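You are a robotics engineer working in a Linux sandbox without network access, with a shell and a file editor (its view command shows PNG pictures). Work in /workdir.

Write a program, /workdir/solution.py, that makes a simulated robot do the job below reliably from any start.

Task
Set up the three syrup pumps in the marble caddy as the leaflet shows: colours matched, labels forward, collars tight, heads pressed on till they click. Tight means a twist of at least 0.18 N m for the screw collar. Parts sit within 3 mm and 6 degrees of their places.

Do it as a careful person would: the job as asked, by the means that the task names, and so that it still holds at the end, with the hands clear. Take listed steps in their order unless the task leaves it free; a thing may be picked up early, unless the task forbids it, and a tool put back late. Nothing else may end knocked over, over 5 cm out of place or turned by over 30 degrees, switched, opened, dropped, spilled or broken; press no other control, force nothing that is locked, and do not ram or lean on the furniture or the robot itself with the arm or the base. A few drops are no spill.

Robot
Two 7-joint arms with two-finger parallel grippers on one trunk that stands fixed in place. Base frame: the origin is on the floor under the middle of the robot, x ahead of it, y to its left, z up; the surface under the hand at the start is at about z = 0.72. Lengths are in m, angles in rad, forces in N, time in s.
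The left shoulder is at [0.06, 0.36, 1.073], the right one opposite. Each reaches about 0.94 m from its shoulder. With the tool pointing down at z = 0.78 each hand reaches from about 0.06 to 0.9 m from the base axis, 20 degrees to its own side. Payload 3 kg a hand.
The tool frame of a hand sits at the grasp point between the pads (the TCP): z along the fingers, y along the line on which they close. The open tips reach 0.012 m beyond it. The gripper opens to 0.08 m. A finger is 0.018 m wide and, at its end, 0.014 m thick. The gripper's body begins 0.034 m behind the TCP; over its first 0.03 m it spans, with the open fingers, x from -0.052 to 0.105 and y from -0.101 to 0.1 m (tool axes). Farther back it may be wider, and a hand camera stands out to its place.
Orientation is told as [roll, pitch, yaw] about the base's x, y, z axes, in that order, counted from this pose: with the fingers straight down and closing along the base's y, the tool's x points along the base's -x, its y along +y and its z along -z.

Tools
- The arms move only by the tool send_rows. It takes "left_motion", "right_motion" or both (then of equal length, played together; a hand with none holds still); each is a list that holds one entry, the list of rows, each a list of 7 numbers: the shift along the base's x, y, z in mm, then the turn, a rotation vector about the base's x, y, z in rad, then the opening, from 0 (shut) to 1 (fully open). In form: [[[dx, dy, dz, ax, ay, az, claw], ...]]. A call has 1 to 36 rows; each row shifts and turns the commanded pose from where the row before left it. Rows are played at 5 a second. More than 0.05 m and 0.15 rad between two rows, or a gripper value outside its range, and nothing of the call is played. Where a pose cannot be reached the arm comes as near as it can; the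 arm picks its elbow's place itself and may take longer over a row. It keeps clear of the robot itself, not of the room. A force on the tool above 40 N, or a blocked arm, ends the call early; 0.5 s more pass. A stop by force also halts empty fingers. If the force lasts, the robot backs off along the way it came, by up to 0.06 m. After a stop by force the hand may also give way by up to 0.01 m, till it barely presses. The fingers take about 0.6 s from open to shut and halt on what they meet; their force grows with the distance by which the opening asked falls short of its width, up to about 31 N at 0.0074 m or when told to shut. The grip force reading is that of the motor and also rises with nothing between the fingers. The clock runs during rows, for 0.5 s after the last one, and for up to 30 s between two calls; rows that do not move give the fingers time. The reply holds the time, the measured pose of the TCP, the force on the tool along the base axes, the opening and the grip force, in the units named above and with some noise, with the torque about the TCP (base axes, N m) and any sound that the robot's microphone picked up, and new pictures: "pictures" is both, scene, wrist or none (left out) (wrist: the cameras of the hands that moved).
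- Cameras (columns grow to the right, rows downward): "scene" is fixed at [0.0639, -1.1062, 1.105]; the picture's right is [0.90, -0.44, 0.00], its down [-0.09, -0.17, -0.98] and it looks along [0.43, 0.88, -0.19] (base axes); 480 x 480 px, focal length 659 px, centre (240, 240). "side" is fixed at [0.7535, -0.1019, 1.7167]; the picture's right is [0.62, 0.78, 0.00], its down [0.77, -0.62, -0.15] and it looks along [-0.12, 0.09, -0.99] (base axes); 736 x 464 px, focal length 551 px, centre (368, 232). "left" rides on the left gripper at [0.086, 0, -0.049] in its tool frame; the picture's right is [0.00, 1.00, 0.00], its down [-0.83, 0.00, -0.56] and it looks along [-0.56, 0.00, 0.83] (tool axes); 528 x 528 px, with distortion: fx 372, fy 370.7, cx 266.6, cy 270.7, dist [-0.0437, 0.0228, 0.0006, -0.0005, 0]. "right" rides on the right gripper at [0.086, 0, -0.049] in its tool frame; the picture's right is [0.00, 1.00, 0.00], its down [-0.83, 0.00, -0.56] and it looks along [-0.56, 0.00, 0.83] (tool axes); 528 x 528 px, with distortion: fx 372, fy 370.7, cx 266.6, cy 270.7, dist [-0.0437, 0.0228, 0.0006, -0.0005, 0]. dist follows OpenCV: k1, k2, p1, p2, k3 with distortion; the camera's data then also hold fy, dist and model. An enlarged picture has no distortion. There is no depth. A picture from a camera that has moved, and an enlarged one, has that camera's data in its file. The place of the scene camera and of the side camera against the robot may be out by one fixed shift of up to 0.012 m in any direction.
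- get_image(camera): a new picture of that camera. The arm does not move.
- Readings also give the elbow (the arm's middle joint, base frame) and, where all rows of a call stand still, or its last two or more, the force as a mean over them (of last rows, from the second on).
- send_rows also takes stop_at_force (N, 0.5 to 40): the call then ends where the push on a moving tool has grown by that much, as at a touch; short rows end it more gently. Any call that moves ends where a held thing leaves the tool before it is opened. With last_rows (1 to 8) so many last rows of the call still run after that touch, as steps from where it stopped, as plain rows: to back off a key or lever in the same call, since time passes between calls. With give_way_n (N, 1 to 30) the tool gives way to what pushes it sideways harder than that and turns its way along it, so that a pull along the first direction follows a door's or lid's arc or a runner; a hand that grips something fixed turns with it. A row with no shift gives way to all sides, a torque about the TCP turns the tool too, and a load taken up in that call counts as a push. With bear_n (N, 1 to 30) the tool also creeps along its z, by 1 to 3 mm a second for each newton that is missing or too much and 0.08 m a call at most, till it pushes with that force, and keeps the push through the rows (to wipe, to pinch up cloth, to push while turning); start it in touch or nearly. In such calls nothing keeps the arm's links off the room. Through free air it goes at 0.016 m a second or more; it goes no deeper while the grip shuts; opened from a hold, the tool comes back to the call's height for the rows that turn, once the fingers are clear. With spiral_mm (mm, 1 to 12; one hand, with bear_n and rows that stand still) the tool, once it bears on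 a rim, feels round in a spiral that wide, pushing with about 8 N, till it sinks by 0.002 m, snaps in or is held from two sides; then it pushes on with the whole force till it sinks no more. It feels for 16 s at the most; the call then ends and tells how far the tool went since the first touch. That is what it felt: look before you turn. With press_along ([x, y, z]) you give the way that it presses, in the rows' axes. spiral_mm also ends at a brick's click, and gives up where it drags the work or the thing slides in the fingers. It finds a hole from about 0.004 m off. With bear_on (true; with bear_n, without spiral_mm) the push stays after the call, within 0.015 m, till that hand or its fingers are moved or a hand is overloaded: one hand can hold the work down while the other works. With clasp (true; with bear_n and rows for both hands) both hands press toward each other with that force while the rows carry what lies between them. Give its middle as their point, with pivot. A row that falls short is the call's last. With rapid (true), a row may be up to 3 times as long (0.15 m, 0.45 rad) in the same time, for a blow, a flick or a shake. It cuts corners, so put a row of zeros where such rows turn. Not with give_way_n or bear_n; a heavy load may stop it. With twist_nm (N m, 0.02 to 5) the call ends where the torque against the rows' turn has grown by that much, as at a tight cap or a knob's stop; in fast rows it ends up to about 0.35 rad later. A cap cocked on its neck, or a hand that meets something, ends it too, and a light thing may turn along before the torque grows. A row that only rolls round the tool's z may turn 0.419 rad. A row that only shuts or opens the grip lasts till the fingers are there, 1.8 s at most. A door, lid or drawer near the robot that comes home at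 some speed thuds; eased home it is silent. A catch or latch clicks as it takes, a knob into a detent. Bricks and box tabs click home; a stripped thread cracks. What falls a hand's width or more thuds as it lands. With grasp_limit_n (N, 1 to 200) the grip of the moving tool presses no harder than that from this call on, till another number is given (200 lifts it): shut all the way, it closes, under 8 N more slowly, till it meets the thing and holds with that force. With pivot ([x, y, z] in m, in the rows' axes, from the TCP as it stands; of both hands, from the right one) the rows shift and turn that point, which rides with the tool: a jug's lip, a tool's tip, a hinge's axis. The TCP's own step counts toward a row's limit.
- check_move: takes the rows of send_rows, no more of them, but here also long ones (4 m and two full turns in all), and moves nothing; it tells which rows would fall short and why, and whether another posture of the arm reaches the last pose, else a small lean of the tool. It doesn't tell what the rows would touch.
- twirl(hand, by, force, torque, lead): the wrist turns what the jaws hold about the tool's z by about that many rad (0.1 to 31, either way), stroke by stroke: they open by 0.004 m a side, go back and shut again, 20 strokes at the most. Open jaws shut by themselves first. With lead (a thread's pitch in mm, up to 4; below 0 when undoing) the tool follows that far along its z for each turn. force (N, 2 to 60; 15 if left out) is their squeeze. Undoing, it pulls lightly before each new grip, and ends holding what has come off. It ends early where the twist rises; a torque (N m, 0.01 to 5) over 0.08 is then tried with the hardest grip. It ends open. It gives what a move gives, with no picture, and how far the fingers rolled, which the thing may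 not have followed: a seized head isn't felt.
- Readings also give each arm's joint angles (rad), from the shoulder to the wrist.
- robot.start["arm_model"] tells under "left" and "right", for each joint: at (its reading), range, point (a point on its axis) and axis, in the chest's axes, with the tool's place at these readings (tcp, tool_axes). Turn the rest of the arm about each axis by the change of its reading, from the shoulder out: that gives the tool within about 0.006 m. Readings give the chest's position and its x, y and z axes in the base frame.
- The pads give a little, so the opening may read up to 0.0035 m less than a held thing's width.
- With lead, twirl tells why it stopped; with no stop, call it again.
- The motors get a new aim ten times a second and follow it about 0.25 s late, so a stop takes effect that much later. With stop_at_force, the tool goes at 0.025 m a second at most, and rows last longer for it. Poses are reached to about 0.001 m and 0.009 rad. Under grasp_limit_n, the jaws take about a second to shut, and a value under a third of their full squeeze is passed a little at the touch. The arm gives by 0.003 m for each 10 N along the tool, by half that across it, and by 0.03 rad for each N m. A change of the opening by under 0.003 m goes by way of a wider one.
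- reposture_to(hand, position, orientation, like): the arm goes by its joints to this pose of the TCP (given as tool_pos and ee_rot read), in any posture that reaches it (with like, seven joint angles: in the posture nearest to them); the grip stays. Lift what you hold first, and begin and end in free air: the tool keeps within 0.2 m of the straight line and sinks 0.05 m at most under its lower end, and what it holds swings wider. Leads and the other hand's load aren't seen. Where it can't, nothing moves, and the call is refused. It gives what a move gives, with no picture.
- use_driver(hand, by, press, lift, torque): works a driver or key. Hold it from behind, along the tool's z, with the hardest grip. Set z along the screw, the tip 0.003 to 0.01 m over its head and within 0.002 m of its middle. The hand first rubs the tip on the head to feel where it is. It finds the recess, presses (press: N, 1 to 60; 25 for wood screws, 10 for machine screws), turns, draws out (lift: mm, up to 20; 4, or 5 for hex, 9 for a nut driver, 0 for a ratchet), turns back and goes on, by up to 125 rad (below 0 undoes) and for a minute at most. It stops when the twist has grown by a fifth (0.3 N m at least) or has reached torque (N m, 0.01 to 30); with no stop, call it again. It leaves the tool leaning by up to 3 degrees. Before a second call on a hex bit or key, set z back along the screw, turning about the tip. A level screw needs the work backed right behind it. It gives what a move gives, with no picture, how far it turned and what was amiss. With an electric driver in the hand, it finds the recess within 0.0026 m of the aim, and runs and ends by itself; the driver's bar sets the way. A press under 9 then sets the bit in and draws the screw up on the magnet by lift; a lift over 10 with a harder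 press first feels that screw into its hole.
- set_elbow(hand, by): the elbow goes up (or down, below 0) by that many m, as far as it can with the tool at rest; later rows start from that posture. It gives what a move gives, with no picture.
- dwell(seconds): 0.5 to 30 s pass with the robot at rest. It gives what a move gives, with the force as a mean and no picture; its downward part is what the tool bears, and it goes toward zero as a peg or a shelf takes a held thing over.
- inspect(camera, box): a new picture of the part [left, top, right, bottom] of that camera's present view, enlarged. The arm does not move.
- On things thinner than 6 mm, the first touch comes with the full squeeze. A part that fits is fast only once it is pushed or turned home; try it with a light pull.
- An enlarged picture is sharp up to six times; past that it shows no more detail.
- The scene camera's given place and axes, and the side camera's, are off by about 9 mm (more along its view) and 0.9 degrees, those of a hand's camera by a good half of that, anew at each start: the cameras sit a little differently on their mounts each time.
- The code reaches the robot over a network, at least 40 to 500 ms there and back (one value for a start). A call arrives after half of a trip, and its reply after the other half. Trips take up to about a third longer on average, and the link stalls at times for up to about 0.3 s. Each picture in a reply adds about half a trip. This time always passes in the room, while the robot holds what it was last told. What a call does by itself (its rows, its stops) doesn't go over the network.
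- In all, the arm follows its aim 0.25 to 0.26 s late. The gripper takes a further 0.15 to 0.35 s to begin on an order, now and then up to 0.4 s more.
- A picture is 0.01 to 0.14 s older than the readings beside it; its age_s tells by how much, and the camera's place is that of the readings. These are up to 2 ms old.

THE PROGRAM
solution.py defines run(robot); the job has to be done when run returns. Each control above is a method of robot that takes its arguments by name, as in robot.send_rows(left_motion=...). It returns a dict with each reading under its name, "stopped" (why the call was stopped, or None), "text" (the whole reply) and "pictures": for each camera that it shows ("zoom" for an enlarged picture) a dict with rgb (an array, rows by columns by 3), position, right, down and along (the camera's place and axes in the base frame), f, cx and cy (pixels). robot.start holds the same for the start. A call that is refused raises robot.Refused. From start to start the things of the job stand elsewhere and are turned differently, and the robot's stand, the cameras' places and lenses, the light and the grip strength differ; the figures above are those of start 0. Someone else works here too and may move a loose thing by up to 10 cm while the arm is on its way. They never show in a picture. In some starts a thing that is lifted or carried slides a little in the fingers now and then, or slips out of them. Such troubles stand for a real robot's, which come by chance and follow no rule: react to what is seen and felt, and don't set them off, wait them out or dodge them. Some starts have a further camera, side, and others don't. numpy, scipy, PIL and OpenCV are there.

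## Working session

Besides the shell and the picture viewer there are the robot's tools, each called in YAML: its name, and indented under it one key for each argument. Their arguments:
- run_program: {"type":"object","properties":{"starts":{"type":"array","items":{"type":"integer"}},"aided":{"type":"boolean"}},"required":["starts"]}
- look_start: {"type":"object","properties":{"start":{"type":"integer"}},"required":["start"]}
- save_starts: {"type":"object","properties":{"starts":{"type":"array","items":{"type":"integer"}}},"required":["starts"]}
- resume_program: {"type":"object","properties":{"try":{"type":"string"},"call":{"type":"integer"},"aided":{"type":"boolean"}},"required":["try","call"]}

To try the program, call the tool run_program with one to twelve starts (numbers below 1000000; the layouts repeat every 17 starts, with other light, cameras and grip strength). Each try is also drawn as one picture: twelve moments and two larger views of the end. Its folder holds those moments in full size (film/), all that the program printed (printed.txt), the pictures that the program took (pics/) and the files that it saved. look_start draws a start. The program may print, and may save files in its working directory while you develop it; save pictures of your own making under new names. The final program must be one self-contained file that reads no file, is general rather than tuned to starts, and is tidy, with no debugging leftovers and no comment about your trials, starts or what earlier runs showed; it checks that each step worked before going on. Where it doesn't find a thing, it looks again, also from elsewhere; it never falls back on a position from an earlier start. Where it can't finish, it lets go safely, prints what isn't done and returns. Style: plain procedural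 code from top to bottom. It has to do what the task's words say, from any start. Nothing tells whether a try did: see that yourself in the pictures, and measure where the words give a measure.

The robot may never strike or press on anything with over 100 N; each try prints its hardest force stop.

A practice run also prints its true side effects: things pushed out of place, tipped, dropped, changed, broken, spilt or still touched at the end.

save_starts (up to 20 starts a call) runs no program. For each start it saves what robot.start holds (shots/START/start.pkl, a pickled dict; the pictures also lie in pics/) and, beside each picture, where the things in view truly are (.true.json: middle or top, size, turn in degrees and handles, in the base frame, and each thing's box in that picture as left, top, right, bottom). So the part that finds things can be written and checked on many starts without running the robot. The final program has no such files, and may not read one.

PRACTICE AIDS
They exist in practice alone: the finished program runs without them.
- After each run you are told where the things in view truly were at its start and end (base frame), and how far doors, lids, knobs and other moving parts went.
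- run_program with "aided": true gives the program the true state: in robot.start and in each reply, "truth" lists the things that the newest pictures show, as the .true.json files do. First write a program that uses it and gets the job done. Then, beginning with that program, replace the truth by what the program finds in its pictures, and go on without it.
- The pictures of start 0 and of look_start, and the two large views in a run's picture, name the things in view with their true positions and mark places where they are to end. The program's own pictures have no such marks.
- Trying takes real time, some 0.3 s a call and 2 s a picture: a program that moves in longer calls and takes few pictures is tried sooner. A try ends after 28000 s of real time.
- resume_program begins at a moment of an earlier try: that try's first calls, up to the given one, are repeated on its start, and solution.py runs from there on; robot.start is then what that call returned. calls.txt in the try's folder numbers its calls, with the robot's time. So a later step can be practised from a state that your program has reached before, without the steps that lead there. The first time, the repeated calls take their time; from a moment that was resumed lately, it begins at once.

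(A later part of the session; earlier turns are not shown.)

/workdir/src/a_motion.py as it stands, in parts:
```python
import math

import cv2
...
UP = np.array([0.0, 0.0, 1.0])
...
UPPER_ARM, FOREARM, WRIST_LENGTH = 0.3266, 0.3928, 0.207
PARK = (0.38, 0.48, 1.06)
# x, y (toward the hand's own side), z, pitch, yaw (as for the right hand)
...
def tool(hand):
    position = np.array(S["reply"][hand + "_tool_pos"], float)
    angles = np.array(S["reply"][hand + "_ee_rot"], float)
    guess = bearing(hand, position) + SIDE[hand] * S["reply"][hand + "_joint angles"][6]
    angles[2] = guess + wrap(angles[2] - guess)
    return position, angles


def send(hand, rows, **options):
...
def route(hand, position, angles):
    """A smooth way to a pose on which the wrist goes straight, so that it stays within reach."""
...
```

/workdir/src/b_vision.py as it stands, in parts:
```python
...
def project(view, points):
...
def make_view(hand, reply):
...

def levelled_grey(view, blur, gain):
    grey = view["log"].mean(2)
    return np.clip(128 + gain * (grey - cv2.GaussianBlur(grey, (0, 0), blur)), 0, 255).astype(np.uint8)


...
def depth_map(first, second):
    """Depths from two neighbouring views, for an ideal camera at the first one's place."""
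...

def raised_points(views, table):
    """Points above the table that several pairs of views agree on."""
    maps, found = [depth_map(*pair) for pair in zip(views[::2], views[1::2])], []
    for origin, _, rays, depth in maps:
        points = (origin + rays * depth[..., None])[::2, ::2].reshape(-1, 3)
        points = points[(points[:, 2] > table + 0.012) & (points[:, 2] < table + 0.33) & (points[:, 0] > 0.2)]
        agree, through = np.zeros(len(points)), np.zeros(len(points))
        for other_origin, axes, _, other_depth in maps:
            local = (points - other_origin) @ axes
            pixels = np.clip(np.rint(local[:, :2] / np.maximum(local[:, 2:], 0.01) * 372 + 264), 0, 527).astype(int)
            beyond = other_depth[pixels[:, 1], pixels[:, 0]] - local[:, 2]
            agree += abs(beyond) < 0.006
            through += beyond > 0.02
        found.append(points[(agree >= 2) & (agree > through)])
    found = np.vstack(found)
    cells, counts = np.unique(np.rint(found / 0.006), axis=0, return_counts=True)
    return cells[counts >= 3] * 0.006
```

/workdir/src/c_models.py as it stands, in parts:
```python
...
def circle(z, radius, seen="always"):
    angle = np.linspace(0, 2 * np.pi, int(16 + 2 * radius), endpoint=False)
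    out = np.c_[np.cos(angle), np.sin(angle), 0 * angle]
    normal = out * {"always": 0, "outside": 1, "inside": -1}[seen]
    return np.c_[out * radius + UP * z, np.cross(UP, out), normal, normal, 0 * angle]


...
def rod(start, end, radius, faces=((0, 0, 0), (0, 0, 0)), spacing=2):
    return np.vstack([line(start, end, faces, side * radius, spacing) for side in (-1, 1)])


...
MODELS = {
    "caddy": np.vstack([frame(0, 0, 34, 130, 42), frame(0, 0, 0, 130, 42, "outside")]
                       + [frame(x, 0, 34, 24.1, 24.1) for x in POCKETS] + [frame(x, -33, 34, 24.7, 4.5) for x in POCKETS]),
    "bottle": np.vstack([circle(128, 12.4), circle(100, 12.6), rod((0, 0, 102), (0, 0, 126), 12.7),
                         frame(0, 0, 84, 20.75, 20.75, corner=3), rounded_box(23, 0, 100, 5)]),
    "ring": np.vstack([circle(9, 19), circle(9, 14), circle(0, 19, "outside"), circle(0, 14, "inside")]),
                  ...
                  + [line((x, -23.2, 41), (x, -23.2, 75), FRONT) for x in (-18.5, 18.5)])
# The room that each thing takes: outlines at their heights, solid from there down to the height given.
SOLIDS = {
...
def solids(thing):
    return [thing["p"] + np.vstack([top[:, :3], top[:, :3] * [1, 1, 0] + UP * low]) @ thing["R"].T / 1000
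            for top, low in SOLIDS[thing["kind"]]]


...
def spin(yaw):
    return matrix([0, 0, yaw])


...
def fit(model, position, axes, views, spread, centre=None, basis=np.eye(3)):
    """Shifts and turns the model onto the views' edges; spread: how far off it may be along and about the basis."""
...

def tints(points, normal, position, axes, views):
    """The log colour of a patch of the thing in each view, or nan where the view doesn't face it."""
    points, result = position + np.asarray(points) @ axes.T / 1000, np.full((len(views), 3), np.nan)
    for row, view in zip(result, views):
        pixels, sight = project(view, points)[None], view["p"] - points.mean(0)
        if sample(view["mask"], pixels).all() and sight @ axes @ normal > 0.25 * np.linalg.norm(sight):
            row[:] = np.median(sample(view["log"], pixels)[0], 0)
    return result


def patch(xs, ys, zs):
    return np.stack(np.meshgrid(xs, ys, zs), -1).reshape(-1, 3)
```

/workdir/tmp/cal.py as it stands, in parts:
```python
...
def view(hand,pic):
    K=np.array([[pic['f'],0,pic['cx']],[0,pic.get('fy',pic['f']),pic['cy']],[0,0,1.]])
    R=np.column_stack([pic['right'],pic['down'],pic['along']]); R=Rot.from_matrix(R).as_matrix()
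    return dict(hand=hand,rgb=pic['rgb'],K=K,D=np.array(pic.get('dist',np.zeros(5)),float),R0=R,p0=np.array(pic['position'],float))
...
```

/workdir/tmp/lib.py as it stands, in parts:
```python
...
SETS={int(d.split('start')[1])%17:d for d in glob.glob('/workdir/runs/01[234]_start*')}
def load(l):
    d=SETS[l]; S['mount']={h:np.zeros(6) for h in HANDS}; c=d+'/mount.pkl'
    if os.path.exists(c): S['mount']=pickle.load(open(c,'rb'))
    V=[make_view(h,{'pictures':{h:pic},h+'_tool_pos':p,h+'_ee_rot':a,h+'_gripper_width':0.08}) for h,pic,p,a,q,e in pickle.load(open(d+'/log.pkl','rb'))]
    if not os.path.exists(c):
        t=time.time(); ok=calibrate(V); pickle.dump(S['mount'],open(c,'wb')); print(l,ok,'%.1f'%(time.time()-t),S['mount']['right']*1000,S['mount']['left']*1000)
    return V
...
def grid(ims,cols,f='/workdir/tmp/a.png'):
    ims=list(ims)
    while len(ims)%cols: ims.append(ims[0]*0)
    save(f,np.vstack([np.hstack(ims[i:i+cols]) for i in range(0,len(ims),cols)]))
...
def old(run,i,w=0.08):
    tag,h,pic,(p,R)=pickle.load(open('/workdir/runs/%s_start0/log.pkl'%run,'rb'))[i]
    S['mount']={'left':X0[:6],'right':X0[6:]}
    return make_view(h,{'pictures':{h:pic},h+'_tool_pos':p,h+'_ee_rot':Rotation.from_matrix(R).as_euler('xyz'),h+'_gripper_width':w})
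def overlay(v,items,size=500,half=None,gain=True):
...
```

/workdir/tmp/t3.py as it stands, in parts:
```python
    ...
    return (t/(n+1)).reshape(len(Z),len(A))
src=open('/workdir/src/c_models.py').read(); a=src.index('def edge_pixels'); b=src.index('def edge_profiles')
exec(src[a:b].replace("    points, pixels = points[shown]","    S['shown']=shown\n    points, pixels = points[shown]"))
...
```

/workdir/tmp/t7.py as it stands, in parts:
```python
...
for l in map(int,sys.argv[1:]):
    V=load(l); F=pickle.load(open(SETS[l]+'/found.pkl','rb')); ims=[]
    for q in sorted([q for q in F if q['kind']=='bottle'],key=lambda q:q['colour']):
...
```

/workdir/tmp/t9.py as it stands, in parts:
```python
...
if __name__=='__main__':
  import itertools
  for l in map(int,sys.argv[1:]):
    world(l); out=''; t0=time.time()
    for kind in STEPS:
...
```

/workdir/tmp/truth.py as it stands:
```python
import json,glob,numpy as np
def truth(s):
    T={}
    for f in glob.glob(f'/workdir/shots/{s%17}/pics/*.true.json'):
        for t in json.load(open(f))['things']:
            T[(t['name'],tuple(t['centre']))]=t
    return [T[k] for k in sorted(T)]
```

```bash
cd /workdir/runs; echo; sed -n '39,200p' 006_start0/solution.py | cut -c1-220;  cut -c1-420 007_start0/out.txt | grep -i -E 'spiral|snap|sunk|sank' | head; python - <<'E'
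import pickle
s=pickle.load(open('/workdir/shots/0/start.pkl','rb'))
for j in s['arm_model']['right']['joints'] if 'joints' in s['arm_model']['right'] else []: print(j['range'],j['at'])
print(list(s.keys()))
E
```

```text
def run(robot):
    init(robot); S['scene']=robot.start['pictures']['scene']; h='right'
    go('left',[0.36,0.46,1.06],[0,0,0])
    B=[0.503,0.114]; P=[0.6547,-0.1397]; a=np.radians(60-(-90)-90)
    go(h,B+[0.98],[0,0,a]); settle(h,B+[0.88],[0,0,a],claw=0.6); shot(h,'bottle hover')
    settle(h,B+[0.838],[0,0,a],'bottle'); shot(h,'bottle pre'); grip(h,0,'grip'); dz(h,0.05,tag='lift'); shot(h,'bottle held'); side('bottle held',B+[0.86],120)
    go(h,P+[0.89],[0,0,a-np.radians(150)],tag='carry'); a=a-np.radians(150)
    settle(h,P+[0.877],[0,0,a],'over'); shot(h,'bottle over'); side('over',P+[0.80],120)
    dz(h,-0.04,0.004,'insert',stop_at_force=6); side('in',P+[0.80],120); shot(h,'bottle in')
    grip(h,0.6,'open'); dz(h,0.06); shot(h,'bottle placed')
    B=[0.775,-0.147]; a=0.3
    go(h,[0.7,-0.15,0.95],[0,0,a]); shot(h,'bottle placed2')
    B=[0.54,-0.068]; a=0
    go(h,B+[0.95],[0,0,a]); settle(h,B+[0.79],[0,0,a],claw=0.7); shot(h,'ring hover'); shot(h,'ring hover z',[164,200,364,400])
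    settle(h,B+[0.745],[0,0,a],'ring'); dz(h,-0.02,0.002,'touch table',stop_at_force=3); settle(h,B+[0.7335],[0,0,a],'ring'); shot(h,'ring pre'); grip(h,0,'grip',grasp_limit_n=20); dz(h,0.16,tag='lift'); shot(h,'ring hel
    go(h,P+[0.90],[0,0,a]); settle(h,P+[0.874],[0,0,a],'over'); shot(h,'ring over'); side('ring over',P+[0.85],80)
    dz(h,-0.04,0.003,'insert',stop_at_force=4); side('ring in',P+[0.85],80); shot(h,'ring in')
    grip(h,0.7,'open'); dz(h,0.07); shot(h,'ring placed');side('ring placed',P+[0.85],80)
    B=[0.58,0.203]; a=0.0
    go(h,P+[0.97],[0,0,a]);go(h,B+[0.97],[0,0,a]); settle(h,B+[0.91],[0,0,a],claw=0.5); shot(h,'pump hover'); shot(h,'pump hover z',[164,200,364,400])
    settle(h,B+[0.857],[0,0,a],'pump'); shot(h,'pump pre'); grip(h,0,'grip'); dz(h,0.145,0.02,tag='lift'); shot(h,'pump held')
    go(h,P+[1.0],[0,0,a]); settle(h,P+[0.992],[0,0,a],'over'); shot(h,'pump over'); side('pump over',P+[0.92],130)
    dz(h,-0.09,0.004,'insert',stop_at_force=4); side('pump mid',P+[0.87],80); shot(h,'pump mid')
    dz(h,-0.05,0.003,'insert',stop_at_force=4); side('pump in',P+[0.87],80); shot(h,'pump in')
    grip(h,0.5,'open'); dz(h,0.06); shot(h,'pump placed');side('pump placed',P+[0.87],80)
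    B=[0.561,-0.241]; a=0.0
    go(h,B+[0.95],[0,0,a]); settle(h,B+[0.79],[0,0,a],claw=0.7); shot(h,'collar hover'); shot(h,'collar hover z',[164,200,364,400])
    settle(h,B+[0.736],[0,0,a],'collar'); shot(h,'collar pre'); grip(h,0,'grip'); dz(h,0.19,tag='lift'); shot(h,'collar held')
    go(h,P+[0.93],[0,0,a]); settle(h,P+[0.912],[0,0,a],'over'); shot(h,'collar over'); side('collar over',P+[0.87],80)
    dz(h,-0.06,0.003,'insert',stop_at_force=4); side('collar in',P+[0.87],80); shot(h,'collar in')
spiral 158.7 [0.6543, -0.1404, 0.8663] [0.0, 0.002, 0.002] F [-1.2, 0.0, 0.4] T [0.01, -0.01, -0.01] w 0.034 19.2 stop: ['the right tool went since the first touch: [-0.0017, -0.0013, -0.0114]', 'stopped in row 3 (right hand): it sank and bears again, or is held from two sides; the commanded pose is now the measured one'] {'the right tool went since the first touch': [-0.0017, -0.0013, -0.0114]}
['stopped', 'text', 't', 'left_tool_pos', 'left_ee_rot', 'left_force', 'left_ft_torque', 'left_gripper_width', 'left_grasp_force', 'left_joint angles', 'left_elbow', 'right_tool_pos', 'right_ee_rot', 'right_force', 'right_ft_torque', 'right_gripper_width', 'right_grasp_force', 'right_joint angles', 'right_elbow', 'chest position', 'chest axes', 'pictures', 'arm_model']
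```

```bash
cd /workdir/runs; sed -n '39,200p' 010_start0/solution.py | cut -c1-220; cut -c1-250 010_start0/out.txt | head -40; python - <<'E'
import pickle
s=pickle.load(open('/workdir/shots/0/start.pkl','rb'))
m=s['arm_model']['right']
print(type(m), list(m) if isinstance(m,dict) else m)
for k,v in m.items(): print(k,v)
E
```

```text
def run(robot):
    init(robot); h='right'
    go('left',[0.36,0.46,1.06],[0,0,0])
    np.set_printoptions(precision=1,suppress=True,linewidth=250,sign=' ')
    cmd=pose(h)[0].copy(); C={'p':cmd,'R':pose(h)[1]}
    def mv(p,R=None,still=0,step=0.04,**kw):
        rv=np.zeros(3) if R is None else Rot.from_matrix(R@C['R'].T).as_rotvec()
        n=int(max(1,np.ceil(np.linalg.norm(p-C['p'])/step),np.ceil(np.linalg.norm(rv)/0.13)))
        rows(h,[list((p-C['p'])/n*1000)+list(rv/n)+[1]]*n+[[0]*6+[1]]*still,**kw); C['p']=p.copy()
        if R is not None: C['R']=R
    for P,yaw in (([0.65,-0.14,0.92],0),([0.67,0.03,0.92],1.0),([0.76,-0.05,0.92],-0.5)):
        P=np.array(P); R=Rot.from_euler('z',yaw).as_matrix()
        for mode in ('open','fb.5','fb1','slow','guard'):
            mv(P+[-0.1,-0.05,0.06],np.eye(3)); mv(P+[0,0,0.04],R); E=[]; off=np.zeros(3)
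            for z in [0.03,0.02,0.015]+list(np.arange(0.012,-0.012,-0.002)):
                t=P+[0,0,z]
                mv(t+off,**({'step':0.0005} if mode=='slow' else {'stop_at_force':3} if mode=='guard' else {}))
                e=pose(h)[0]-t; E.append(e*1000)
                if mode.startswith('fb'): off[:2]-=e[:2]*float(mode[2:])
            E=np.array(E); say(mode,'x',E[:,0]); say(mode,'y',E[:,1])
            if mode=='open': say(mode,'z',E[:,2])
open x [ 0.8  0.1 -0.2  0.7  0.6  0.8 -0.5 -0.5  0.6 -0.4 -0.5 -0.4 -1.  -0.9  0.1]
open y [ 0.6  1.3  0.9  0.6  0.4  0.9  1.1  1.   0.6  1.1  1.1  1.2  0.1  0.4 -0.4]
open z [ 1.6  0.9  0.4  0.4  0.2 -0.1  0.7 -0.5  0.5  0.2  0.3  0.5  0.2  0.3  0.6]
fb.5 x [-1.8 -0.3  0.1  0.9  0.1 -0.3 -0.2  0.7  0.2  0.2 -0.7  0.1 -0.6 -0.5  0.4]
fb.5 y [ 1.7  0.3  1.1 -0.1 -0.1 -1.  -1.1  0.1  0.1 -0.3 -0.6 -1.  -0.5  0.6  0. ]
fb1 x [-1.4 -0.5  0.9 -0.4  0.7  0.2 -0.3 -0.3  0.  -0.1  0.1  0.2  0.  -0.3  0.1]
fb1 y [-1.3  0.2  0.8  0.3 -0.1 -1.   0.4  0.4  0.4  0.4  0.3  0.5  0.4 -0.4 -0.4]
slow x [-0.4 -0.2 -1.1 -1.2 -1.3 -1.4 -0.6 -1.1 -0.1 -0.3 -0.4  0.   0.1 -1.   0. ]
slow y [-0.2 -0.1  0.1  0.2 -0.1  0.  -0.7  0.  -0.5  0.   1.3  0.3  0.3  0.9  0.5]
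guard x [-2.  -2.2 -1.4 -1.4 -1.6 -1.6 -1.1 -1.   0.3 -0.2  0.  -0.4 -0.3  0.1  0.1]
guard y [-0.3 -0.4  0.5 -0.2  0.2  0.   0.9  0.9  0.5  0.7  0.6 -0.4 -0.2  0.8  0.8]
open x [ 0.2  0.2 -1.1 -1.3  0.1 -0.7 -0.6 -0.9 -0.9 -1.1 -1.5 -1.6 -1.3 -1.2 -1.1]
open y [ 0.2  0.6 -0.3  0.  -0.4  0.9  1.   0.3  0.2  0.1 -0.2 -0.1  0.   0.2  0. ]
open z [-2.7 -3.4 -2.4 -1.3 -1.6 -1.8 -0.8 -2.5 -2.6 -1.2 -1.9 -2.3 -1.4 -1.7 -2.3]
fb.5 x [ 0.5  0.7 -0.6 -0.8 -0.9  0.2 -0.5 -0.3 -0.3  0.2  0.2  0.1 -0.2  0.2  0.1]
fb.5 y [-0.5  0.2  0.9  0.8  0.3  0.1 -0.7 -0.6 -0.8  0.1  0.1  0.2 -0.6  0.1  0.1]
fb1 x [ 0.1  0.3 -1.1  0.5 -0.6  0.8 -0.5 -0.4 -0.2 -0.1  0.9  0.2  0.1 -0.7 -0.2]
fb1 y [ 1.7 -0.3 -0.1 -0.8 -0.1 -0.7 -0.1 -0.7  0.4  0.1 -0.4  1.2 -1.  -0.3  0.6]
slow x [-0.6 -0.5  0.4 -0.4 -1.   0.  -1.2 -0.4 -0.8 -0.9 -1.7 -1.5 -0.4 -1.5 -1.6]
slow y [-1.2 -1.2 -2.  -0.5 -1.6 -0.7 -1.5 -1.7 -1.7 -1.7 -1.1 -1.1 -1.5 -1.  -1.1]
guard x [-1.4 -0.5 -0.4 -1.7 -0.8 -0.9 -0.9 -0.7 -0.8 -0.5 -0.7  0.1  0.4  0.2  0.3]
guard y [-1.1 -1.7 -1.4 -1.  -1.5 -1.6 -1.5 -1.6 -1.4 -1.3 -1.3 -1.7 -1.8 -1.7 -1.7]
open x [ 1.1  0.1 -1.  -0.8 -1.6 -1.5 -0.3 -0.4 -0.6 -1.2 -1.  -0.8 -0.7 -0.8 -0.6]
open y [-2.3 -2.  -1.4 -1.3 -1.6 -1.2 -1.5 -1.6 -1.5 -1.  -1.  -0.2 -0.6 -0.7 -0.5]
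open z [-5.2 -4.3 -4.6 -4.6 -5.3 -5.3 -5.  -5.  -4.1 -5.6 -4.7 -4.8 -5.1 -5.3 -5.3]
fb.5 x [ 0.7 -1.1  0.2  0.3 -0.5 -0.6 -0.3  0.8  0.3 -0.4 -0.1 -1.  -0.6 -0.7  0.7]
fb.5 y [-0.2 -0.2 -0.5 -0.6  0.1 -0.1  0.8 -0.2  0.1 -1.4 -0.3  0.   0.9 -0.2 -0.2]
fb1 x [-1.4  0.8  0.5 -0.6 -0.6  0.3  0.5  0.4 -0.9  0.1  0.7 -1.   0.1 -0.1  0. ]
fb1 y [-1.1  0.3  0.3 -0.1 -0.1 -0.8  0.2 -0.6  0.5  0.1  0.7  0.4  0.   0.   0. ]
slow x [-1.3 -0.6 -1.3 -1.1 -1.2 -1.2 -0.1 -0.4 -0.9 -1.1 -1.2 -0.6 -1.4 -1.7 -1.4]
slow y [-0.7 -0.2 -0.8 -0.5 -0.3 -0.1 -1.1  0.3 -0.7 -0.8 -1.  -0.4  0.2 -0.2 -1. ]
guard x [-0.8 -1.7 -0.7 -0.3 -0.2 -0.2 -0.8 -1.1 -1.9 -1.6 -1.5 -1.6 -0.8 -0.5 -0.8]
guard y [-2.  -0.9 -1.9 -0.6 -0.6 -0.8 -0.3 -0.5 -0.2 -0.7 -0.8 -0.7 -1.  -1.3 -1. ]
<class 'dict'> ['at', 'range', 'point', 'axis', 'slides', 'tcp', 'tool_axes']
at [0.25988, -0.05219, 0.08098, 2.26264, 0.00524, 0.93096, 0.33702]
range [[-2.86234, 2.86234], [-1.72788, 1.72788], [-2.86234, 2.86234], [0.10472, 3.03687], [-2.86234, 2.86234], [-0.57596, 3.12414], [-3.64774, 2.07694]]
point [[0.06, -0.36, 0.0], [0.06, -0.36, 0.0], [0.0441, -0.3642, 0.3156], [0.1217, -0.3367, 0.3199], [0.4587, -0.2179, 0.1568], [0.4587, -0.2179, 0.1568], [0.5418, -0.1888, 0.0498]]
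axis [[0.0, 0.0, 1.0], [-0.2569, 0.9664, 0.0], [-0.0504, -0.0134, 0.9986], [-0.3342, 0.9425, -0.0042], [0.757, 0.2657, -0.597], [-0.3312, 0.9436, 0.0], [0.0001, 0.0, -1.0]]
slides [False, False, False, False, False, False, False]
tcp [0.5418, -0.1888, -0.0502]
tool_axes [[-1.0, -0.0005, -0.0001], [-0.0005, 1.0, 0.0], [0.0001, 0.0, -1.0]]
```

```bash
cd /workdir/runs; for r in 015_start0 017_start0; do echo == $r; sed -n '39,200p' $r/solution.py | cut -c1-240;  cut -c1-200 $r/out.txt | head -22; done
```

```text
== 015_start0
def run(robot):
    init(robot); h='right'; S['claw'][h]=0
    note('start',h,S['r'])
    r=rows(h,[[0]*6+[0]]*3,'spiral',bear_n=8,spiral_mm=3,press_along=[0,0,-1])
    p,R=pose(h); c=p.copy(); yaw0=S['r'][h+'_ee_rot'][2]
    say(S['r'][h+'_joint angles'])
    def brief(tag):
        r=S['r']; say(tag,np.round((np.array(r[h+'_tool_pos'])-c)*1000,1),'yaw',r[h+'_ee_rot'][2],'F',r[h+'_force'],'Tz',r[h+'_ft_torque'][2],'w',r[h+'_gripper_width'],r[h+'_grasp_force'],r['stopped'],r.get('heard'))
    done=0
    for k in range(9):
        grip(h,0.56); go(h,[c[0],c[1],c[2]-0.003*done/6.283],[0,0,0.9]); settle(h,np.array([c[0],c[1],c[2]-0.003*done/6.283]),[0,0,0.9]); grip(h,0,grasp_limit_n=15); brief('grip')
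        r=rows(h,[[0,0,-3*0.14/6.283,0,0,-0.14,0]]*13,twist_nm=0.08); done+=0.9-r[h+'_ee_rot'][2]; brief('turn %.2f'%done)
        if r['stopped']: break
    for lim in (15,15,25,200):
        grip(h,0.56); go(h,None,[0,0,0.9]); grip(h,0,grasp_limit_n=lim); brief('regrip %d'%lim)
        for j in range(6):
            rows(h,[[0,0,0,0,0,-0.06,0]]+[[0]*6+[0]]*2); brief('  step')
    rows(h,[[0,0,0,0,0,-0.1,0]]*10); brief('long')
start 152.5 [0.6553, -0.1391, 0.8779] [0.0, 0.004, 0.004] F [0.6, 0.5, -0.4] T [-0.04, -0.02, -0.01] w 0.034 18.8 stop: ["stopped in row 13 (right hand): the force on the tool changed by as much as wa
spiral 159.5 [0.6553, -0.1414, 0.8668] [0.002, 0.004, 0.005] F [-1.4, 1.1, -0.4] T [0.04, 0.01, -0.02] w 0.034 19.4 stop: ['the right tool went since the first touch: [-0.0009, -0.0023, -0.011]', 'sto
[0.3, 0.524, 0.054, 1.89, -0.037, 0.731, 0.37]
 settle1 166.4 [0.6557, -0.1416, 0.8671] [0.0, -0.007, 0.899] F [-0.3, 0.3, -0.5] T [0.01, -0.04, 0.01] w 0.0443 0.0 stop: [] {}
grip [-0.4  0.4  0.2] yaw 0.901 F [-0.5, -0.5, -0.4] Tz 0.02 w 0.0344 15.2 None None
turn 1.82 [-0.4 -0.2 -0.5] yaw -0.922 F [-0.4, 1.1, 0.7] Tz -0.05 w 0.0344 14.8 None None
 settle0 179.1 [0.6557, -0.1414, 0.8654] [-0.002, 0.003, 0.897] F [0.1, -0.2, -0.1] T [0.03, 0.04, 0.01] w 0.0445 0.1 stop: [] {}
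grip [ 0.2  0.1 -1.3] yaw 0.897 F [-0.7, -0.2, 0.1] Tz -0.02 w 0.0341 15.5 None None
turn 3.64 [-0.2  1.  -2.2] yaw -0.921 F [-2.3, -0.4, 2.2] Tz -0.02 w 0.0341 15.4 None None
 settle0 191.8 [0.655, -0.1417, 0.8644] [0.005, 0.002, 0.899] F [0.4, -0.8, -0.4] T [0.01, -0.02, -0.02] w 0.0444 0.0 stop: [] {}
grip [-0.1 -0.1 -2.4] yaw 0.899 F [-1.0, 0.7, 0.6] Tz 0.02 w 0.0344 14.9 None None
turn 5.46 [ 0.6  0.3 -2.8] yaw -0.921 F [-0.9, 0.9, 0.7] Tz 0.01 w 0.0344 14.1 None None
 settle3 209.2 [0.6554, -0.1406, 0.8644] [-0.002, 0.0, 0.899] F [0.1, 0.9, 0.0] T [-0.02, 0.02, 0.0] w 0.0445 0.1 stop: [] {}
grip [-0.1  0.9 -2.5] yaw 0.899 F [0.2, 0.5, 0.6] Tz -0.02 w 0.0345 14.4 None None
turn 7.28 [ 0.2  0.3 -3.2] yaw -0.92 F [-1.2, 0.3, -0.2] Tz 0.01 w 0.0345 14.0 None None
 settle1 223.2 [0.6551, -0.1412, 0.8629] [0.002, 0.0, 0.901] F [-0.4, 0.2, 0.3] T [0.0, 0.01, 0.0] w 0.0445 0.0 stop: [] {}
grip [-0.3  0.3 -4. ] yaw 0.901 F [0.3, 1.3, 0.3] Tz -0.01 w 0.0339 14.1 None None
turn 9.11 [-0.6  0.7 -4.3] yaw -0.921 F [0.6, 1.8, 2.2] Tz 0.02 w 0.0341 13.5 None None
 settle1 237.2 [0.6549, -0.1412, 0.8622] [-0.002, -0.005, 0.897] F [-0.4, 0.2, 0.7] T [0.02, -0.02, 0.03] w 0.0451 0.0 stop: [] {}
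grip [-0.6 -0.1 -4.2] yaw 0.901 F [0.0, -0.2, -0.7] Tz -0.01 w 0.0345 13.5 None None
turn 10.93 [ 0.7 -1.6 -4.4] yaw -0.92 F [-1.7, -0.1, -0.1] Tz 0.0 w 0.0345 13.0 None None
 settle3 254.7 [0.6552, -0.1405, 0.8612] [0.0, -0.001, 0.901] F [-0.6, 0.0, 0.2] T [0.02, -0.01, 0.0] w 0.0444 0.0 stop: [] {}
== 017_start0
    return np.array([0.06, 0.36 * SIDE[hand], 1.073])


def bearing(hand, position):
    away = np.asarray(position) - shoulder(hand)
    return np.arctan2(away[..., 1], away[..., 0])


def unwind(hand, position, yaw):
    middle = bearing(hand, position) - SIDE[hand] * np.pi / 4
    return middle + wrap(yaw - middle)


def tool(hand):
    position = np.array(S["reply"][hand + "_tool_pos"], float)
    angles = np.array(S["reply"][hand + "_ee_rot"], float)
    guess = bearing(hand, position) + SIDE[hand] * S["reply"][hand + "_joint angles"][6]
    angles[2] = guess + wrap(angles[2] - guess)
    return position, angles


def send(hand, rows, **options):
    rows = [[float(value) for value in row] + [S["claw"][hand]] for row in rows]
    pictures = options.pop("pictures", "none")
    while True:
        reply = call("send_rows", **{hand + "_motion": [rows[:36]]}, **options,
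                     pictures=pictures if len(rows) <= 36 else "none")
        rows = rows[36:]
        if reply["stopped"] or not rows:
            return reply


def route(hand, position, angles):
    """A smooth way to a pose on which the wrist goes straight, so that it stays within reach."""
    start, start_angles = tool(hand)
    count = math.ceil(1.5 * max(np.linalg.norm(position - start) / 0.035, np.linalg.norm(angles - start_angles) / 0.13, 0.6))
    share = np.linspace(0, 1, count + 1)[:, None]
    share = share * share * (3 - 2 * share)
    turns = Rotation.from_euler("xyz", start_angles + share * (angles - start_angles))
    lean = turns.apply(UP * WRIST_LENGTH) * [1, 1, 0]
    return start + lean[0] + share * (position + lean[-1] - start - lean[0]) - lean, turns


def move(hand, position, angles, rest=2, **options):
    points, turns = route(hand, np.array(position, float), np.array(angles, float))
    rows = np.c_[np.diff(points, axis=0) * 1000, (turns[1:] * turns[:-1].inv()).as_rotvec()]
    return send(hand, list(rows) + [[0] * 6] * rest, **options)


def settle(hand, position, angles, within=0.0005):
    for _ in range(4):
        now, now_angles = tool(hand)
        if np.linalg.norm((now - position) * [1, 1, 0.5]) < within and abs(now_angles - angles).max() < 0.008:
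            break
        move(hand, position, angles)


def set_jaws(hand, opening, **options):
    S["claw"][hand] = min(opening / 0.08, 1.0)
    return send(hand, [[0] * 6] * 3, **options)[hand + "_gripper_width"]


def lower(hand, position, angles, force, step):
    """Goes down to a pose step by step, holding the line; tells whether it met something on the way."""
    for _ in range(60):
        now, now_angles = tool(hand)
        drop = min(now[2] - position[2], step)
        if drop < 0.0004:
            break
        shift = np.r_[0.7 * (position - now)[:2], -drop] * 1000
        turn = 0.5 * Rotation.from_matrix(matrix(angles) @ matrix(now_angles).T).as_rotvec()
        count = math.ceil(drop / 0.003)
        if send(hand, [np.r_[shift, turn] / count] * count, stop_at_force=force)["stopped"]:
            return True
    return False

import pickle
def run(robot):
    S.update(robot=robot, reply=robot.start, claw={"left": 1.0, "right": 1.0}, heard='')
    log=[]; c=robot.start['pictures']['scene']
    for hand,other in (HANDS,HANDS[::-1]):
        move(other,[0.3,0.6*SIDE[other],1.2],[0,0,0])
        p=np.array([0.72,-0.05,0.95]); az=bearing(hand,p)
        move(hand,p,[0,0,az],rest=4)
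        r=robot.get_image(camera='side'); log.append((list(r['pictures'].values())[0],tool(hand),az))
    move('left',[0.3,0.6,1.2],[0,0,0])
    p=np.array((0.62,-0.30,0.95)); d=p-c['position']; az=math.atan2(d[1],d[0])
    move('right',p,[0,0,az+np.pi-2*np.pi*(az+np.pi>3.6)],rest=4)
    q=p+[0,0,0.14]-c['position']; u=c['cx']+c['f']*(q@c['right'])/(q@c['along']); v=c['cy']+c['f']*(q@c['down'])/(q@c['along'])
    r=robot.inspect(camera='scene',box=[int(max(u-140,0)),int(max(v-140,0)),int(min(u+140,479)),int(min(v+140,479))])
    log.append((list(r['pictures'].values())[0],tool('right'),None))
    pickle.dump(log,open('log.pkl','wb'))cut: 017_start0/out.txt: No such file or directory
```

```bash
cd /workdir/tmp; grep -E 'touch table|^ring|insert|^grip|^lift' ../runs/006_start0/out.txt | cut -c1-170; python - <<'E'
from lib import *
L=pickle.load(open('/workdir/runs/006_start0/log.pkl','rb'))+pickle.load(open('/workdir/runs/009_start0/log.pkl','rb'))
ims=[]
for tag,h,pic,pose in L:
    if h=='right' and tag in('bottle over','ring over','pump over','pump mid','collar over','head over'): ims.append(pic['rgb'])
grid(ims,3)
E
```

```text
grip 18.2 [0.5033, 0.114, 0.8375] [0.002, -0.002, 1.044] F [-0.1, -0.6, -0.7] T [0.01, -0.03, 0.0] w 0.0246 30.6 stop: None []
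lift 19.6 [0.5034, 0.1153, 0.8857] [0.002, 0.0, 1.046] F [-0.2, -0.2, -3.4] T [0.01, -0.03, 0.02] w 0.0246 30.9 stop: None []
insert 32.4 [0.6545, -0.1407, 0.8473] [0.002, 0.003, -1.566] F [-0.5, -0.3, -2.8] T [0.0, 0.03, -0.01] w 0.0246 31.8 stop: stopped in row 9 (right hand): the force on the
ring settle1 55.0 [0.5405, -0.068, 0.7452] [0.005, -0.004, -0.002] F [-0.2, 0.3, 0.3] T [0.0, -0.03, 0.0] w 0.056 0.0 stop: None []
touch table 57.6 [0.5396, -0.0672, 0.7326] [0.005, -0.002, -0.002] F [-0.2, 0.9, -0.4] T [-0.03, -0.02, 0.0] w 0.056 0.1 stop: stopped in row 8 (right hand): the force on
ring settle1 60.1 [0.5397, -0.068, 0.7329] [-0.002, 0.0, -0.002] F [-0.1, 0.4, 0.6] T [-0.02, 0.0, 0.01] w 0.056 0.1 stop: None []
grip 62.9 [0.5397, -0.0679, 0.7329] [-0.002, 0.0, -0.002] F [0.2, 0.3, 0.0] T [0.0, 0.01, -0.02] w 0.0375 18.3 stop: None []
lift 64.5 [0.5387, -0.0679, 0.8921] [-0.004, 0.002, -0.002] F [0.6, 0.6, -1.5] T [-0.02, 0.05, -0.02] w 0.0371 17.5 stop: None []
insert 72.3 [0.6564, -0.1393, 0.8686] [0.003, -0.002, 0.0] F [0.2, -0.1, 0.4] T [-0.02, -0.06, -0.01] w 0.0371 17.6 stop: stopped in row 4 (right hand): the force on the 
grip 97.1 [0.5797, 0.203, 0.8572] [-0.002, -0.005, -0.002] F [0.0, 0.2, -0.2] T [0.04, 0.01, -0.01] w 0.0132 20.4 stop: None []
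lift 99.5 [0.5793, 0.2046, 1.0009] [-0.003, -0.005, 0.0] F [-0.6, -0.1, 1.1] T [0.0, 0.0, -0.03] w 0.0132 20.0 stop: None []
insert 112.3 [0.6524, -0.1407, 0.9021] [0.003, 0.0, 0.002] F [0.9, -0.5, 0.3] T [0.03, -0.08, -0.02] w 0.0132 20.2 stop: None []
insert 116.6 [0.6536, -0.1405, 0.8753] [-0.003, 0.004, 0.002] F [0.8, 0.4, -0.4] T [0.0, -0.01, -0.01] w 0.0132 20.7 stop: stopped in row 12 (right hand): the force on th
grip 142.2 [0.5608, -0.2414, 0.7355] [0.0, -0.002, 0.004] F [-0.4, -0.6, 0.4] T [-0.02, -0.01, 0.01] w 0.0344 18.2 stop: None []
lift 144.1 [0.5637, -0.2396, 0.9251] [0.0, 0.0, 0.004] F [0.4, 1.3, -1.1] T [0.02, 0.06, 0.01] w 0.0344 17.9 stop: None []
insert 156.2 [0.6555, -0.1394, 0.8769] [-0.007, 0.0, 0.003] F [0.4, -0.2, -0.2] T [0.0, 0.01, -0.03] w 0.0344 18.2 stop: stopped in row 13 (right hand): the force on the 
```

View /workdir/tmp/a.png

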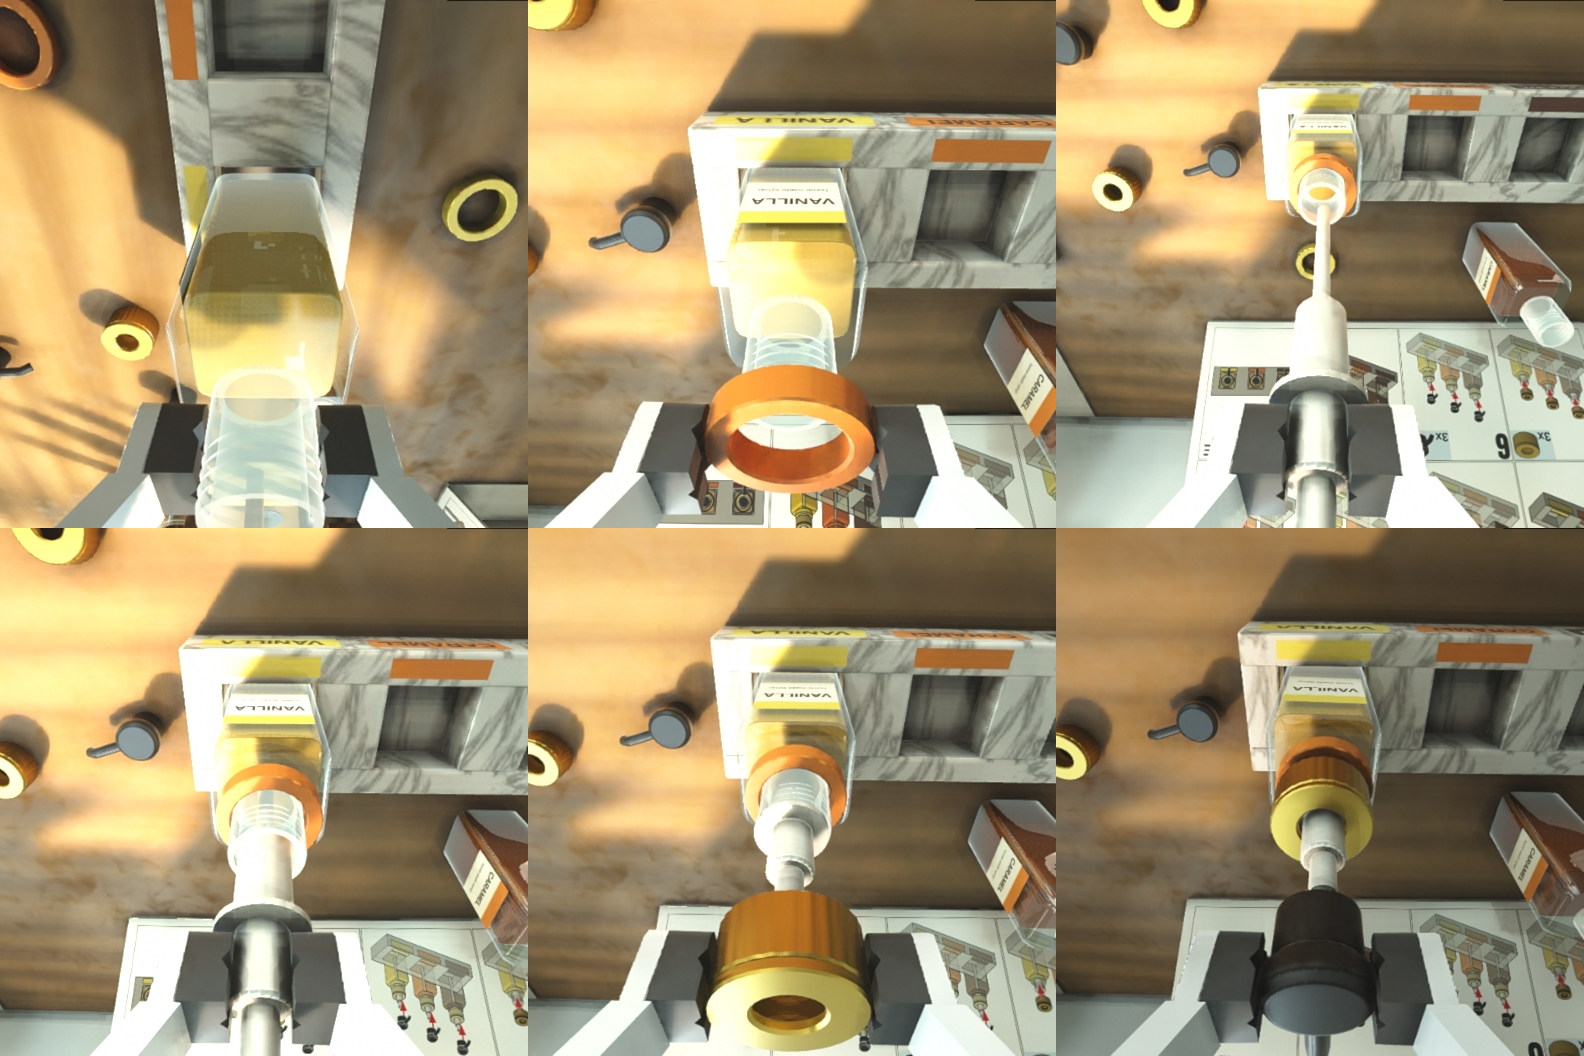

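```bash
cd /workdir; python - <<'E'
s=open('src/a_motion.py').read()
a=s.index('def route'); b=s.index('def settle')
s=s[:a]+'''def route(start, start_angles, position, angles):
    """A smooth way between two poses on which the wrist goes straight, so that it stays within reach."""
    count = math.ceil(1.5 * max(np.linalg.norm(position - start) / 0.035, np.linalg.norm(angles - start_angles) / 0.13, 0.6))
    share = np.linspace(0, 1, count + 1)[:, None]
    share = share * share * (3 - 2 * share)
    turns = Rotation.from_euler("xyz", start_angles + share * (angles - start_angles))
    lean = turns.apply(UP * WRIST_LENGTH) * [1, 1, 0]
    return start + lean[0] + share * (position + lean[-1] - start - lean[0]) - lean, turns


def move(hand, position, angles, rest=2, **options):
    points, turns = route(*tool(hand), np.array(position, float), np.array(angles, float))
    rows = np.c_[np.diff(points, axis=0) * 1000, (turns[1:] * turns[:-1].inv()).as_rotvec()]
    reply = send(hand, list(rows) + [[0] * 6] * rest, **options)
    if reply["stopped"]:
        raise Trouble("the %s hand met something on its way" % hand)
    return reply


def rise(hand, by, **options):
    position, angles = tool(hand)
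    return move(hand, position + UP * by, angles, **options)


'''+s[b:]
s=s.replace('''S = {}
''','''S = {}


class Trouble(Exception):
    """Something is not as it should be."""
''')
s=s.replace('PARK = (0.38, 0.48, 1.06)','PARK = (0.36, 0.55, 1.12)')
s=s.replace('import math\n','import itertools\nimport math\n')
open('src/a_motion.py','w').write(s)

s=open('src/b_vision.py').read()
a=s.index('def raised_points'); b=s.index('    for origin, _, rays, depth in maps:')
s=s[:a]+'''def table_height(maps):
    points = np.vstack([(origin + rays * depth[..., None])[::4, ::4].reshape(-1, 3) for origin, _, rays, depth in maps])
    counts, edges = np.histogram(points[np.isfinite(points[:, 2]), 2], np.arange(0.62, 0.82, 0.001))
    return edges[np.convolve(counts, [1, 2, 3, 2, 1], "same").argmax()] + 0.0005


def raised_points(maps, table):
    """Points above the table that several depth maps agree on."""
    found = []
'''+s[b:]
s=s.replace('''def levelled_grey''','''def look(hand):
    return make_view(hand, send(hand, [[0] * 6] * 2, pictures="wrist"))


def levelled_grey''')
open('src/b_vision.py','w').write(s)

s=open('src/c_models.py').read()
a=s.index('FRONT ='); b=s.index('# The room that')
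s=s[:a]+'''LIFTED_PUMP = np.vstack([MODELS["pump"], rod((0, 0, 72), (0, 0, 104), 7, spacing=3), circle(70, 7, "outside"),
                         rod((0, 0, 2), (0, 0, 60), 2.6, spacing=4), circle(0, 2.6, "outside")])
'''+s[b:]
s+='''

def masked(view, things):
    """The view without the parts of it that these things cover."""
    mask = view["mask"].copy()
    for thing in things:
        for points in solids(thing):
            if ((points - view["p"]) @ view["R"][:, 2]).min() > 0.01:
                cv2.fillConvexPoly(mask, cv2.convexHull(project(view, points).astype(np.int32)), 0)
    return dict(view, mask=mask)
'''
s=s.replace('''def tints(points, normal, position, axes, views):
    """The log colour of a patch of the thing in each view, or nan where the view doesn't face it."""
    points, result = position + np.asarray(points) @ axes.T / 1000, np.full((len(views), 3), np.nan)''','''def tints(points, normal, position, axes, views):
    """The log colour of a patch of the thing in each view, or nan where the view doesn't show it."""
    points, result = position + np.asarray(points) @ axes.T / 1000, np.full((len(views), 3), np.nan)''')
open('src/c_models.py','w').write(s)
E
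cd tmp; export OMP_NUM_THREADS=1 OPENBLAS_NUM_THREADS=1; cat > t12.py <<'E'
from lib import *
import warnings; warnings.simplefilter('ignore')
for l in map(int,sys.argv[1:]):
    V=load(l); F=pickle.load(open(SETS[l]+'/found.pkl','rb')); out='%d z %.4f'%(l,table_height([depth_map(*p) for p in zip(V[::2],V[1::2])]))
    for q in sorted([q for q in F if q['kind']=='bottle'],key=lambda q:q['colour']):
        W=[masked(v,[o for o in F if o is not q and o['kind']!='caddy' and np.linalg.norm((o['p']-v['p'])[:2])<np.linalg.norm((q['p']-v['p'])[:2])]) for v in V]
        out+=' |'
        for k in range(4):
            R=q['R']@spin(k*np.pi/2); xs=np.linspace(-15,15,7)
            white,band,below=(tints(patch(xs,[-23.2],zs),[0,-1,0],q['p'],R,W)[:,2] for zs in ([43,46,49,52,63,65.5],[70.5,72,73.5],[31,34,37]))
            s=np.minimum(white-band,white-below); s=s[np.isfinite(s)]
            out+=' %5.2f/%-2d'%(np.median(s) if len(s) else np.nan,len(s))
    print(out,flush=True)
E
(python t12.py 0 1 2 3 4 5 6 7 8 > o1.txt 2>&1 &  python t12.py 9 10 11 12 13 14 15 16 > o2.txt 2>&1; wait); cat o1.txt o2.txt
python - <<'E'
from lib import *
L=pickle.load(open('/workdir/runs/006_start0/log.pkl','rb'))
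ims=[]
for i,(tag,h,pic,pose) in enumerate(L):
    if h=='right' and tag in('pump held','pump over','pump pre'):
        v=old('006',i,0.0132 if tag!='pump pre' else 0.04); p=pose[0]-UP*0.129
        p2,R2,s=fit(LIFTED_PUMP,p,np.eye(3),[v],[.002,.001,.001,0,.03,0],centre=pose[0]); print(tag,(p2-p)*1000,Rotation.from_matrix(R2).as_rotvec()*57,s)
        ims.append(overlay(v,[(LIFTED_PUMP,p2,R2)],600))
grid(ims,3)
E
```

```text
0 z 0.7245 | -0.20/6   0.01/3  -0.11/10 -0.06/8  |  0.98/6    nan/0  -0.09/7  -0.07/17 |  0.08/5  -0.07/5  -0.08/2  -0.06/5 
1 z 0.7235 |  0.89/4  -0.12/1    nan/0    nan/0  |  1.20/8  -0.11/6  -0.10/8  -0.10/7  | -0.13/5  -0.05/14 -0.08/5    nan/0 
2 z 0.7235 |  0.88/4    nan/0   0.01/2  -0.03/2  |   nan/0  -0.08/8  -0.07/16 -0.08/6  |  0.26/4   0.01/6  -0.03/5  -0.06/6 
3 z 0.7215 |  0.56/6  -0.05/4  -0.07/4  -0.10/6  |  1.07/15 -0.03/3    nan/0  -0.08/8  |  0.75/9  -0.06/4  -0.12/6  -0.06/10
4 z 0.7255 | -0.33/5  -0.11/16 -0.14/6    nan/0  | -0.01/4  -0.11/2  -0.11/6  -0.14/6  |  0.57/13 -0.10/2  -0.07/2  -0.10/9 
5 z 0.7235 |  0.36/5  -0.11/2  -0.22/6  -0.10/15 |  0.19/7  -0.11/4  -0.14/1  -0.06/4  |  0.58/14 -0.10/2  -0.09/2  -0.07/12
6 z 0.7235 |  0.03/5  -0.10/4  -0.11/2  -0.11/5  | -0.17/4  -0.14/14 -0.09/5    nan/0  |  0.65/10 -0.02/3    nan/0  -0.09/4 
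7 z 0.7235 |  0.38/4    nan/0  -0.03/4  -0.10/9  | -0.01/4  -0.07/19 -0.04/8    nan/0  |  0.45/4  -0.05/8  -0.03/3  -0.10/6 
8 z 0.7245 |  0.41/13 -0.09/10 -0.07/2  -0.08/3  |   nan/0  -0.09/2  -0.25/2  -0.07/1  |  0.18/4  -0.10/2    nan/0  -0.08/4 
9 z 0.7215 |  0.44/4    nan/0  -0.10/4  -0.14/12 |  0.41/2  -0.10/7  -0.11/11 -0.06/8  | -0.08/2  -0.03/15 -0.03/12 -0.02/1 
10 z 0.7225 |  1.36/8    nan/0  -0.04/2  -0.07/12 |  1.02/4  -0.08/1  -0.16/4    nan/0  |  0.33/7  -0.02/8  -0.04/4  -0.08/7 
11 z 0.7255 | -0.02/3  -0.12/10 -0.08/13 -0.11/2  |  0.55/5    nan/0  -0.08/5   0.02/15 |  0.44/7  -0.06/13 -0.09/2  -0.03/2 
12 z 0.7235 |  0.46/10 -0.09/15 -0.10/4  -0.11/2  |  0.15/11 -0.08/13   nan/0    nan/0  |  0.01/5    nan/0  -0.04/6  -0.09/6 
13 z 0.7255 |  0.98/2    nan/0  -0.10/3  -0.12/7  |  0.48/3    nan/0  -0.01/4  -0.08/3  |  0.53/7  -0.02/7  -0.03/6  -0.00/5 
14 z 0.7245 |  0.95/7  -0.20/4  -0.12/7  -0.11/4  |  0.37/5    nan/0  -0.10/6  -0.10/16 |  0.59/14 -0.12/1  -0.09/1  -0.07/11
15 z 0.7235 |  0.04/1  -0.04/10 -0.10/15 -0.08/1  | -0.30/1  -0.12/15 -0.06/8  -0.10/2  |   nan/0  -0.02/3  -0.01/2  -0.12/3 
16 z 0.7235 |  1.29/3  -0.08/6  -0.09/4    nan/0  |  0.76/3  -0.08/6    nan/0  -0.08/6  |  0.62/2  -0.04/2    nan/0  -0.02/2 
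pump pre [-3.16  0.55  0.43] [0.   1.44 0.  ] 0.5015765417868057
pump held [0.17 0.   1.44] [ 0.   -0.57  0.  ] 0.6783359266378824
pump over [0.18 0.61 1.23] [ 0.   -0.28  0.  ] 0.5151853480650854
```

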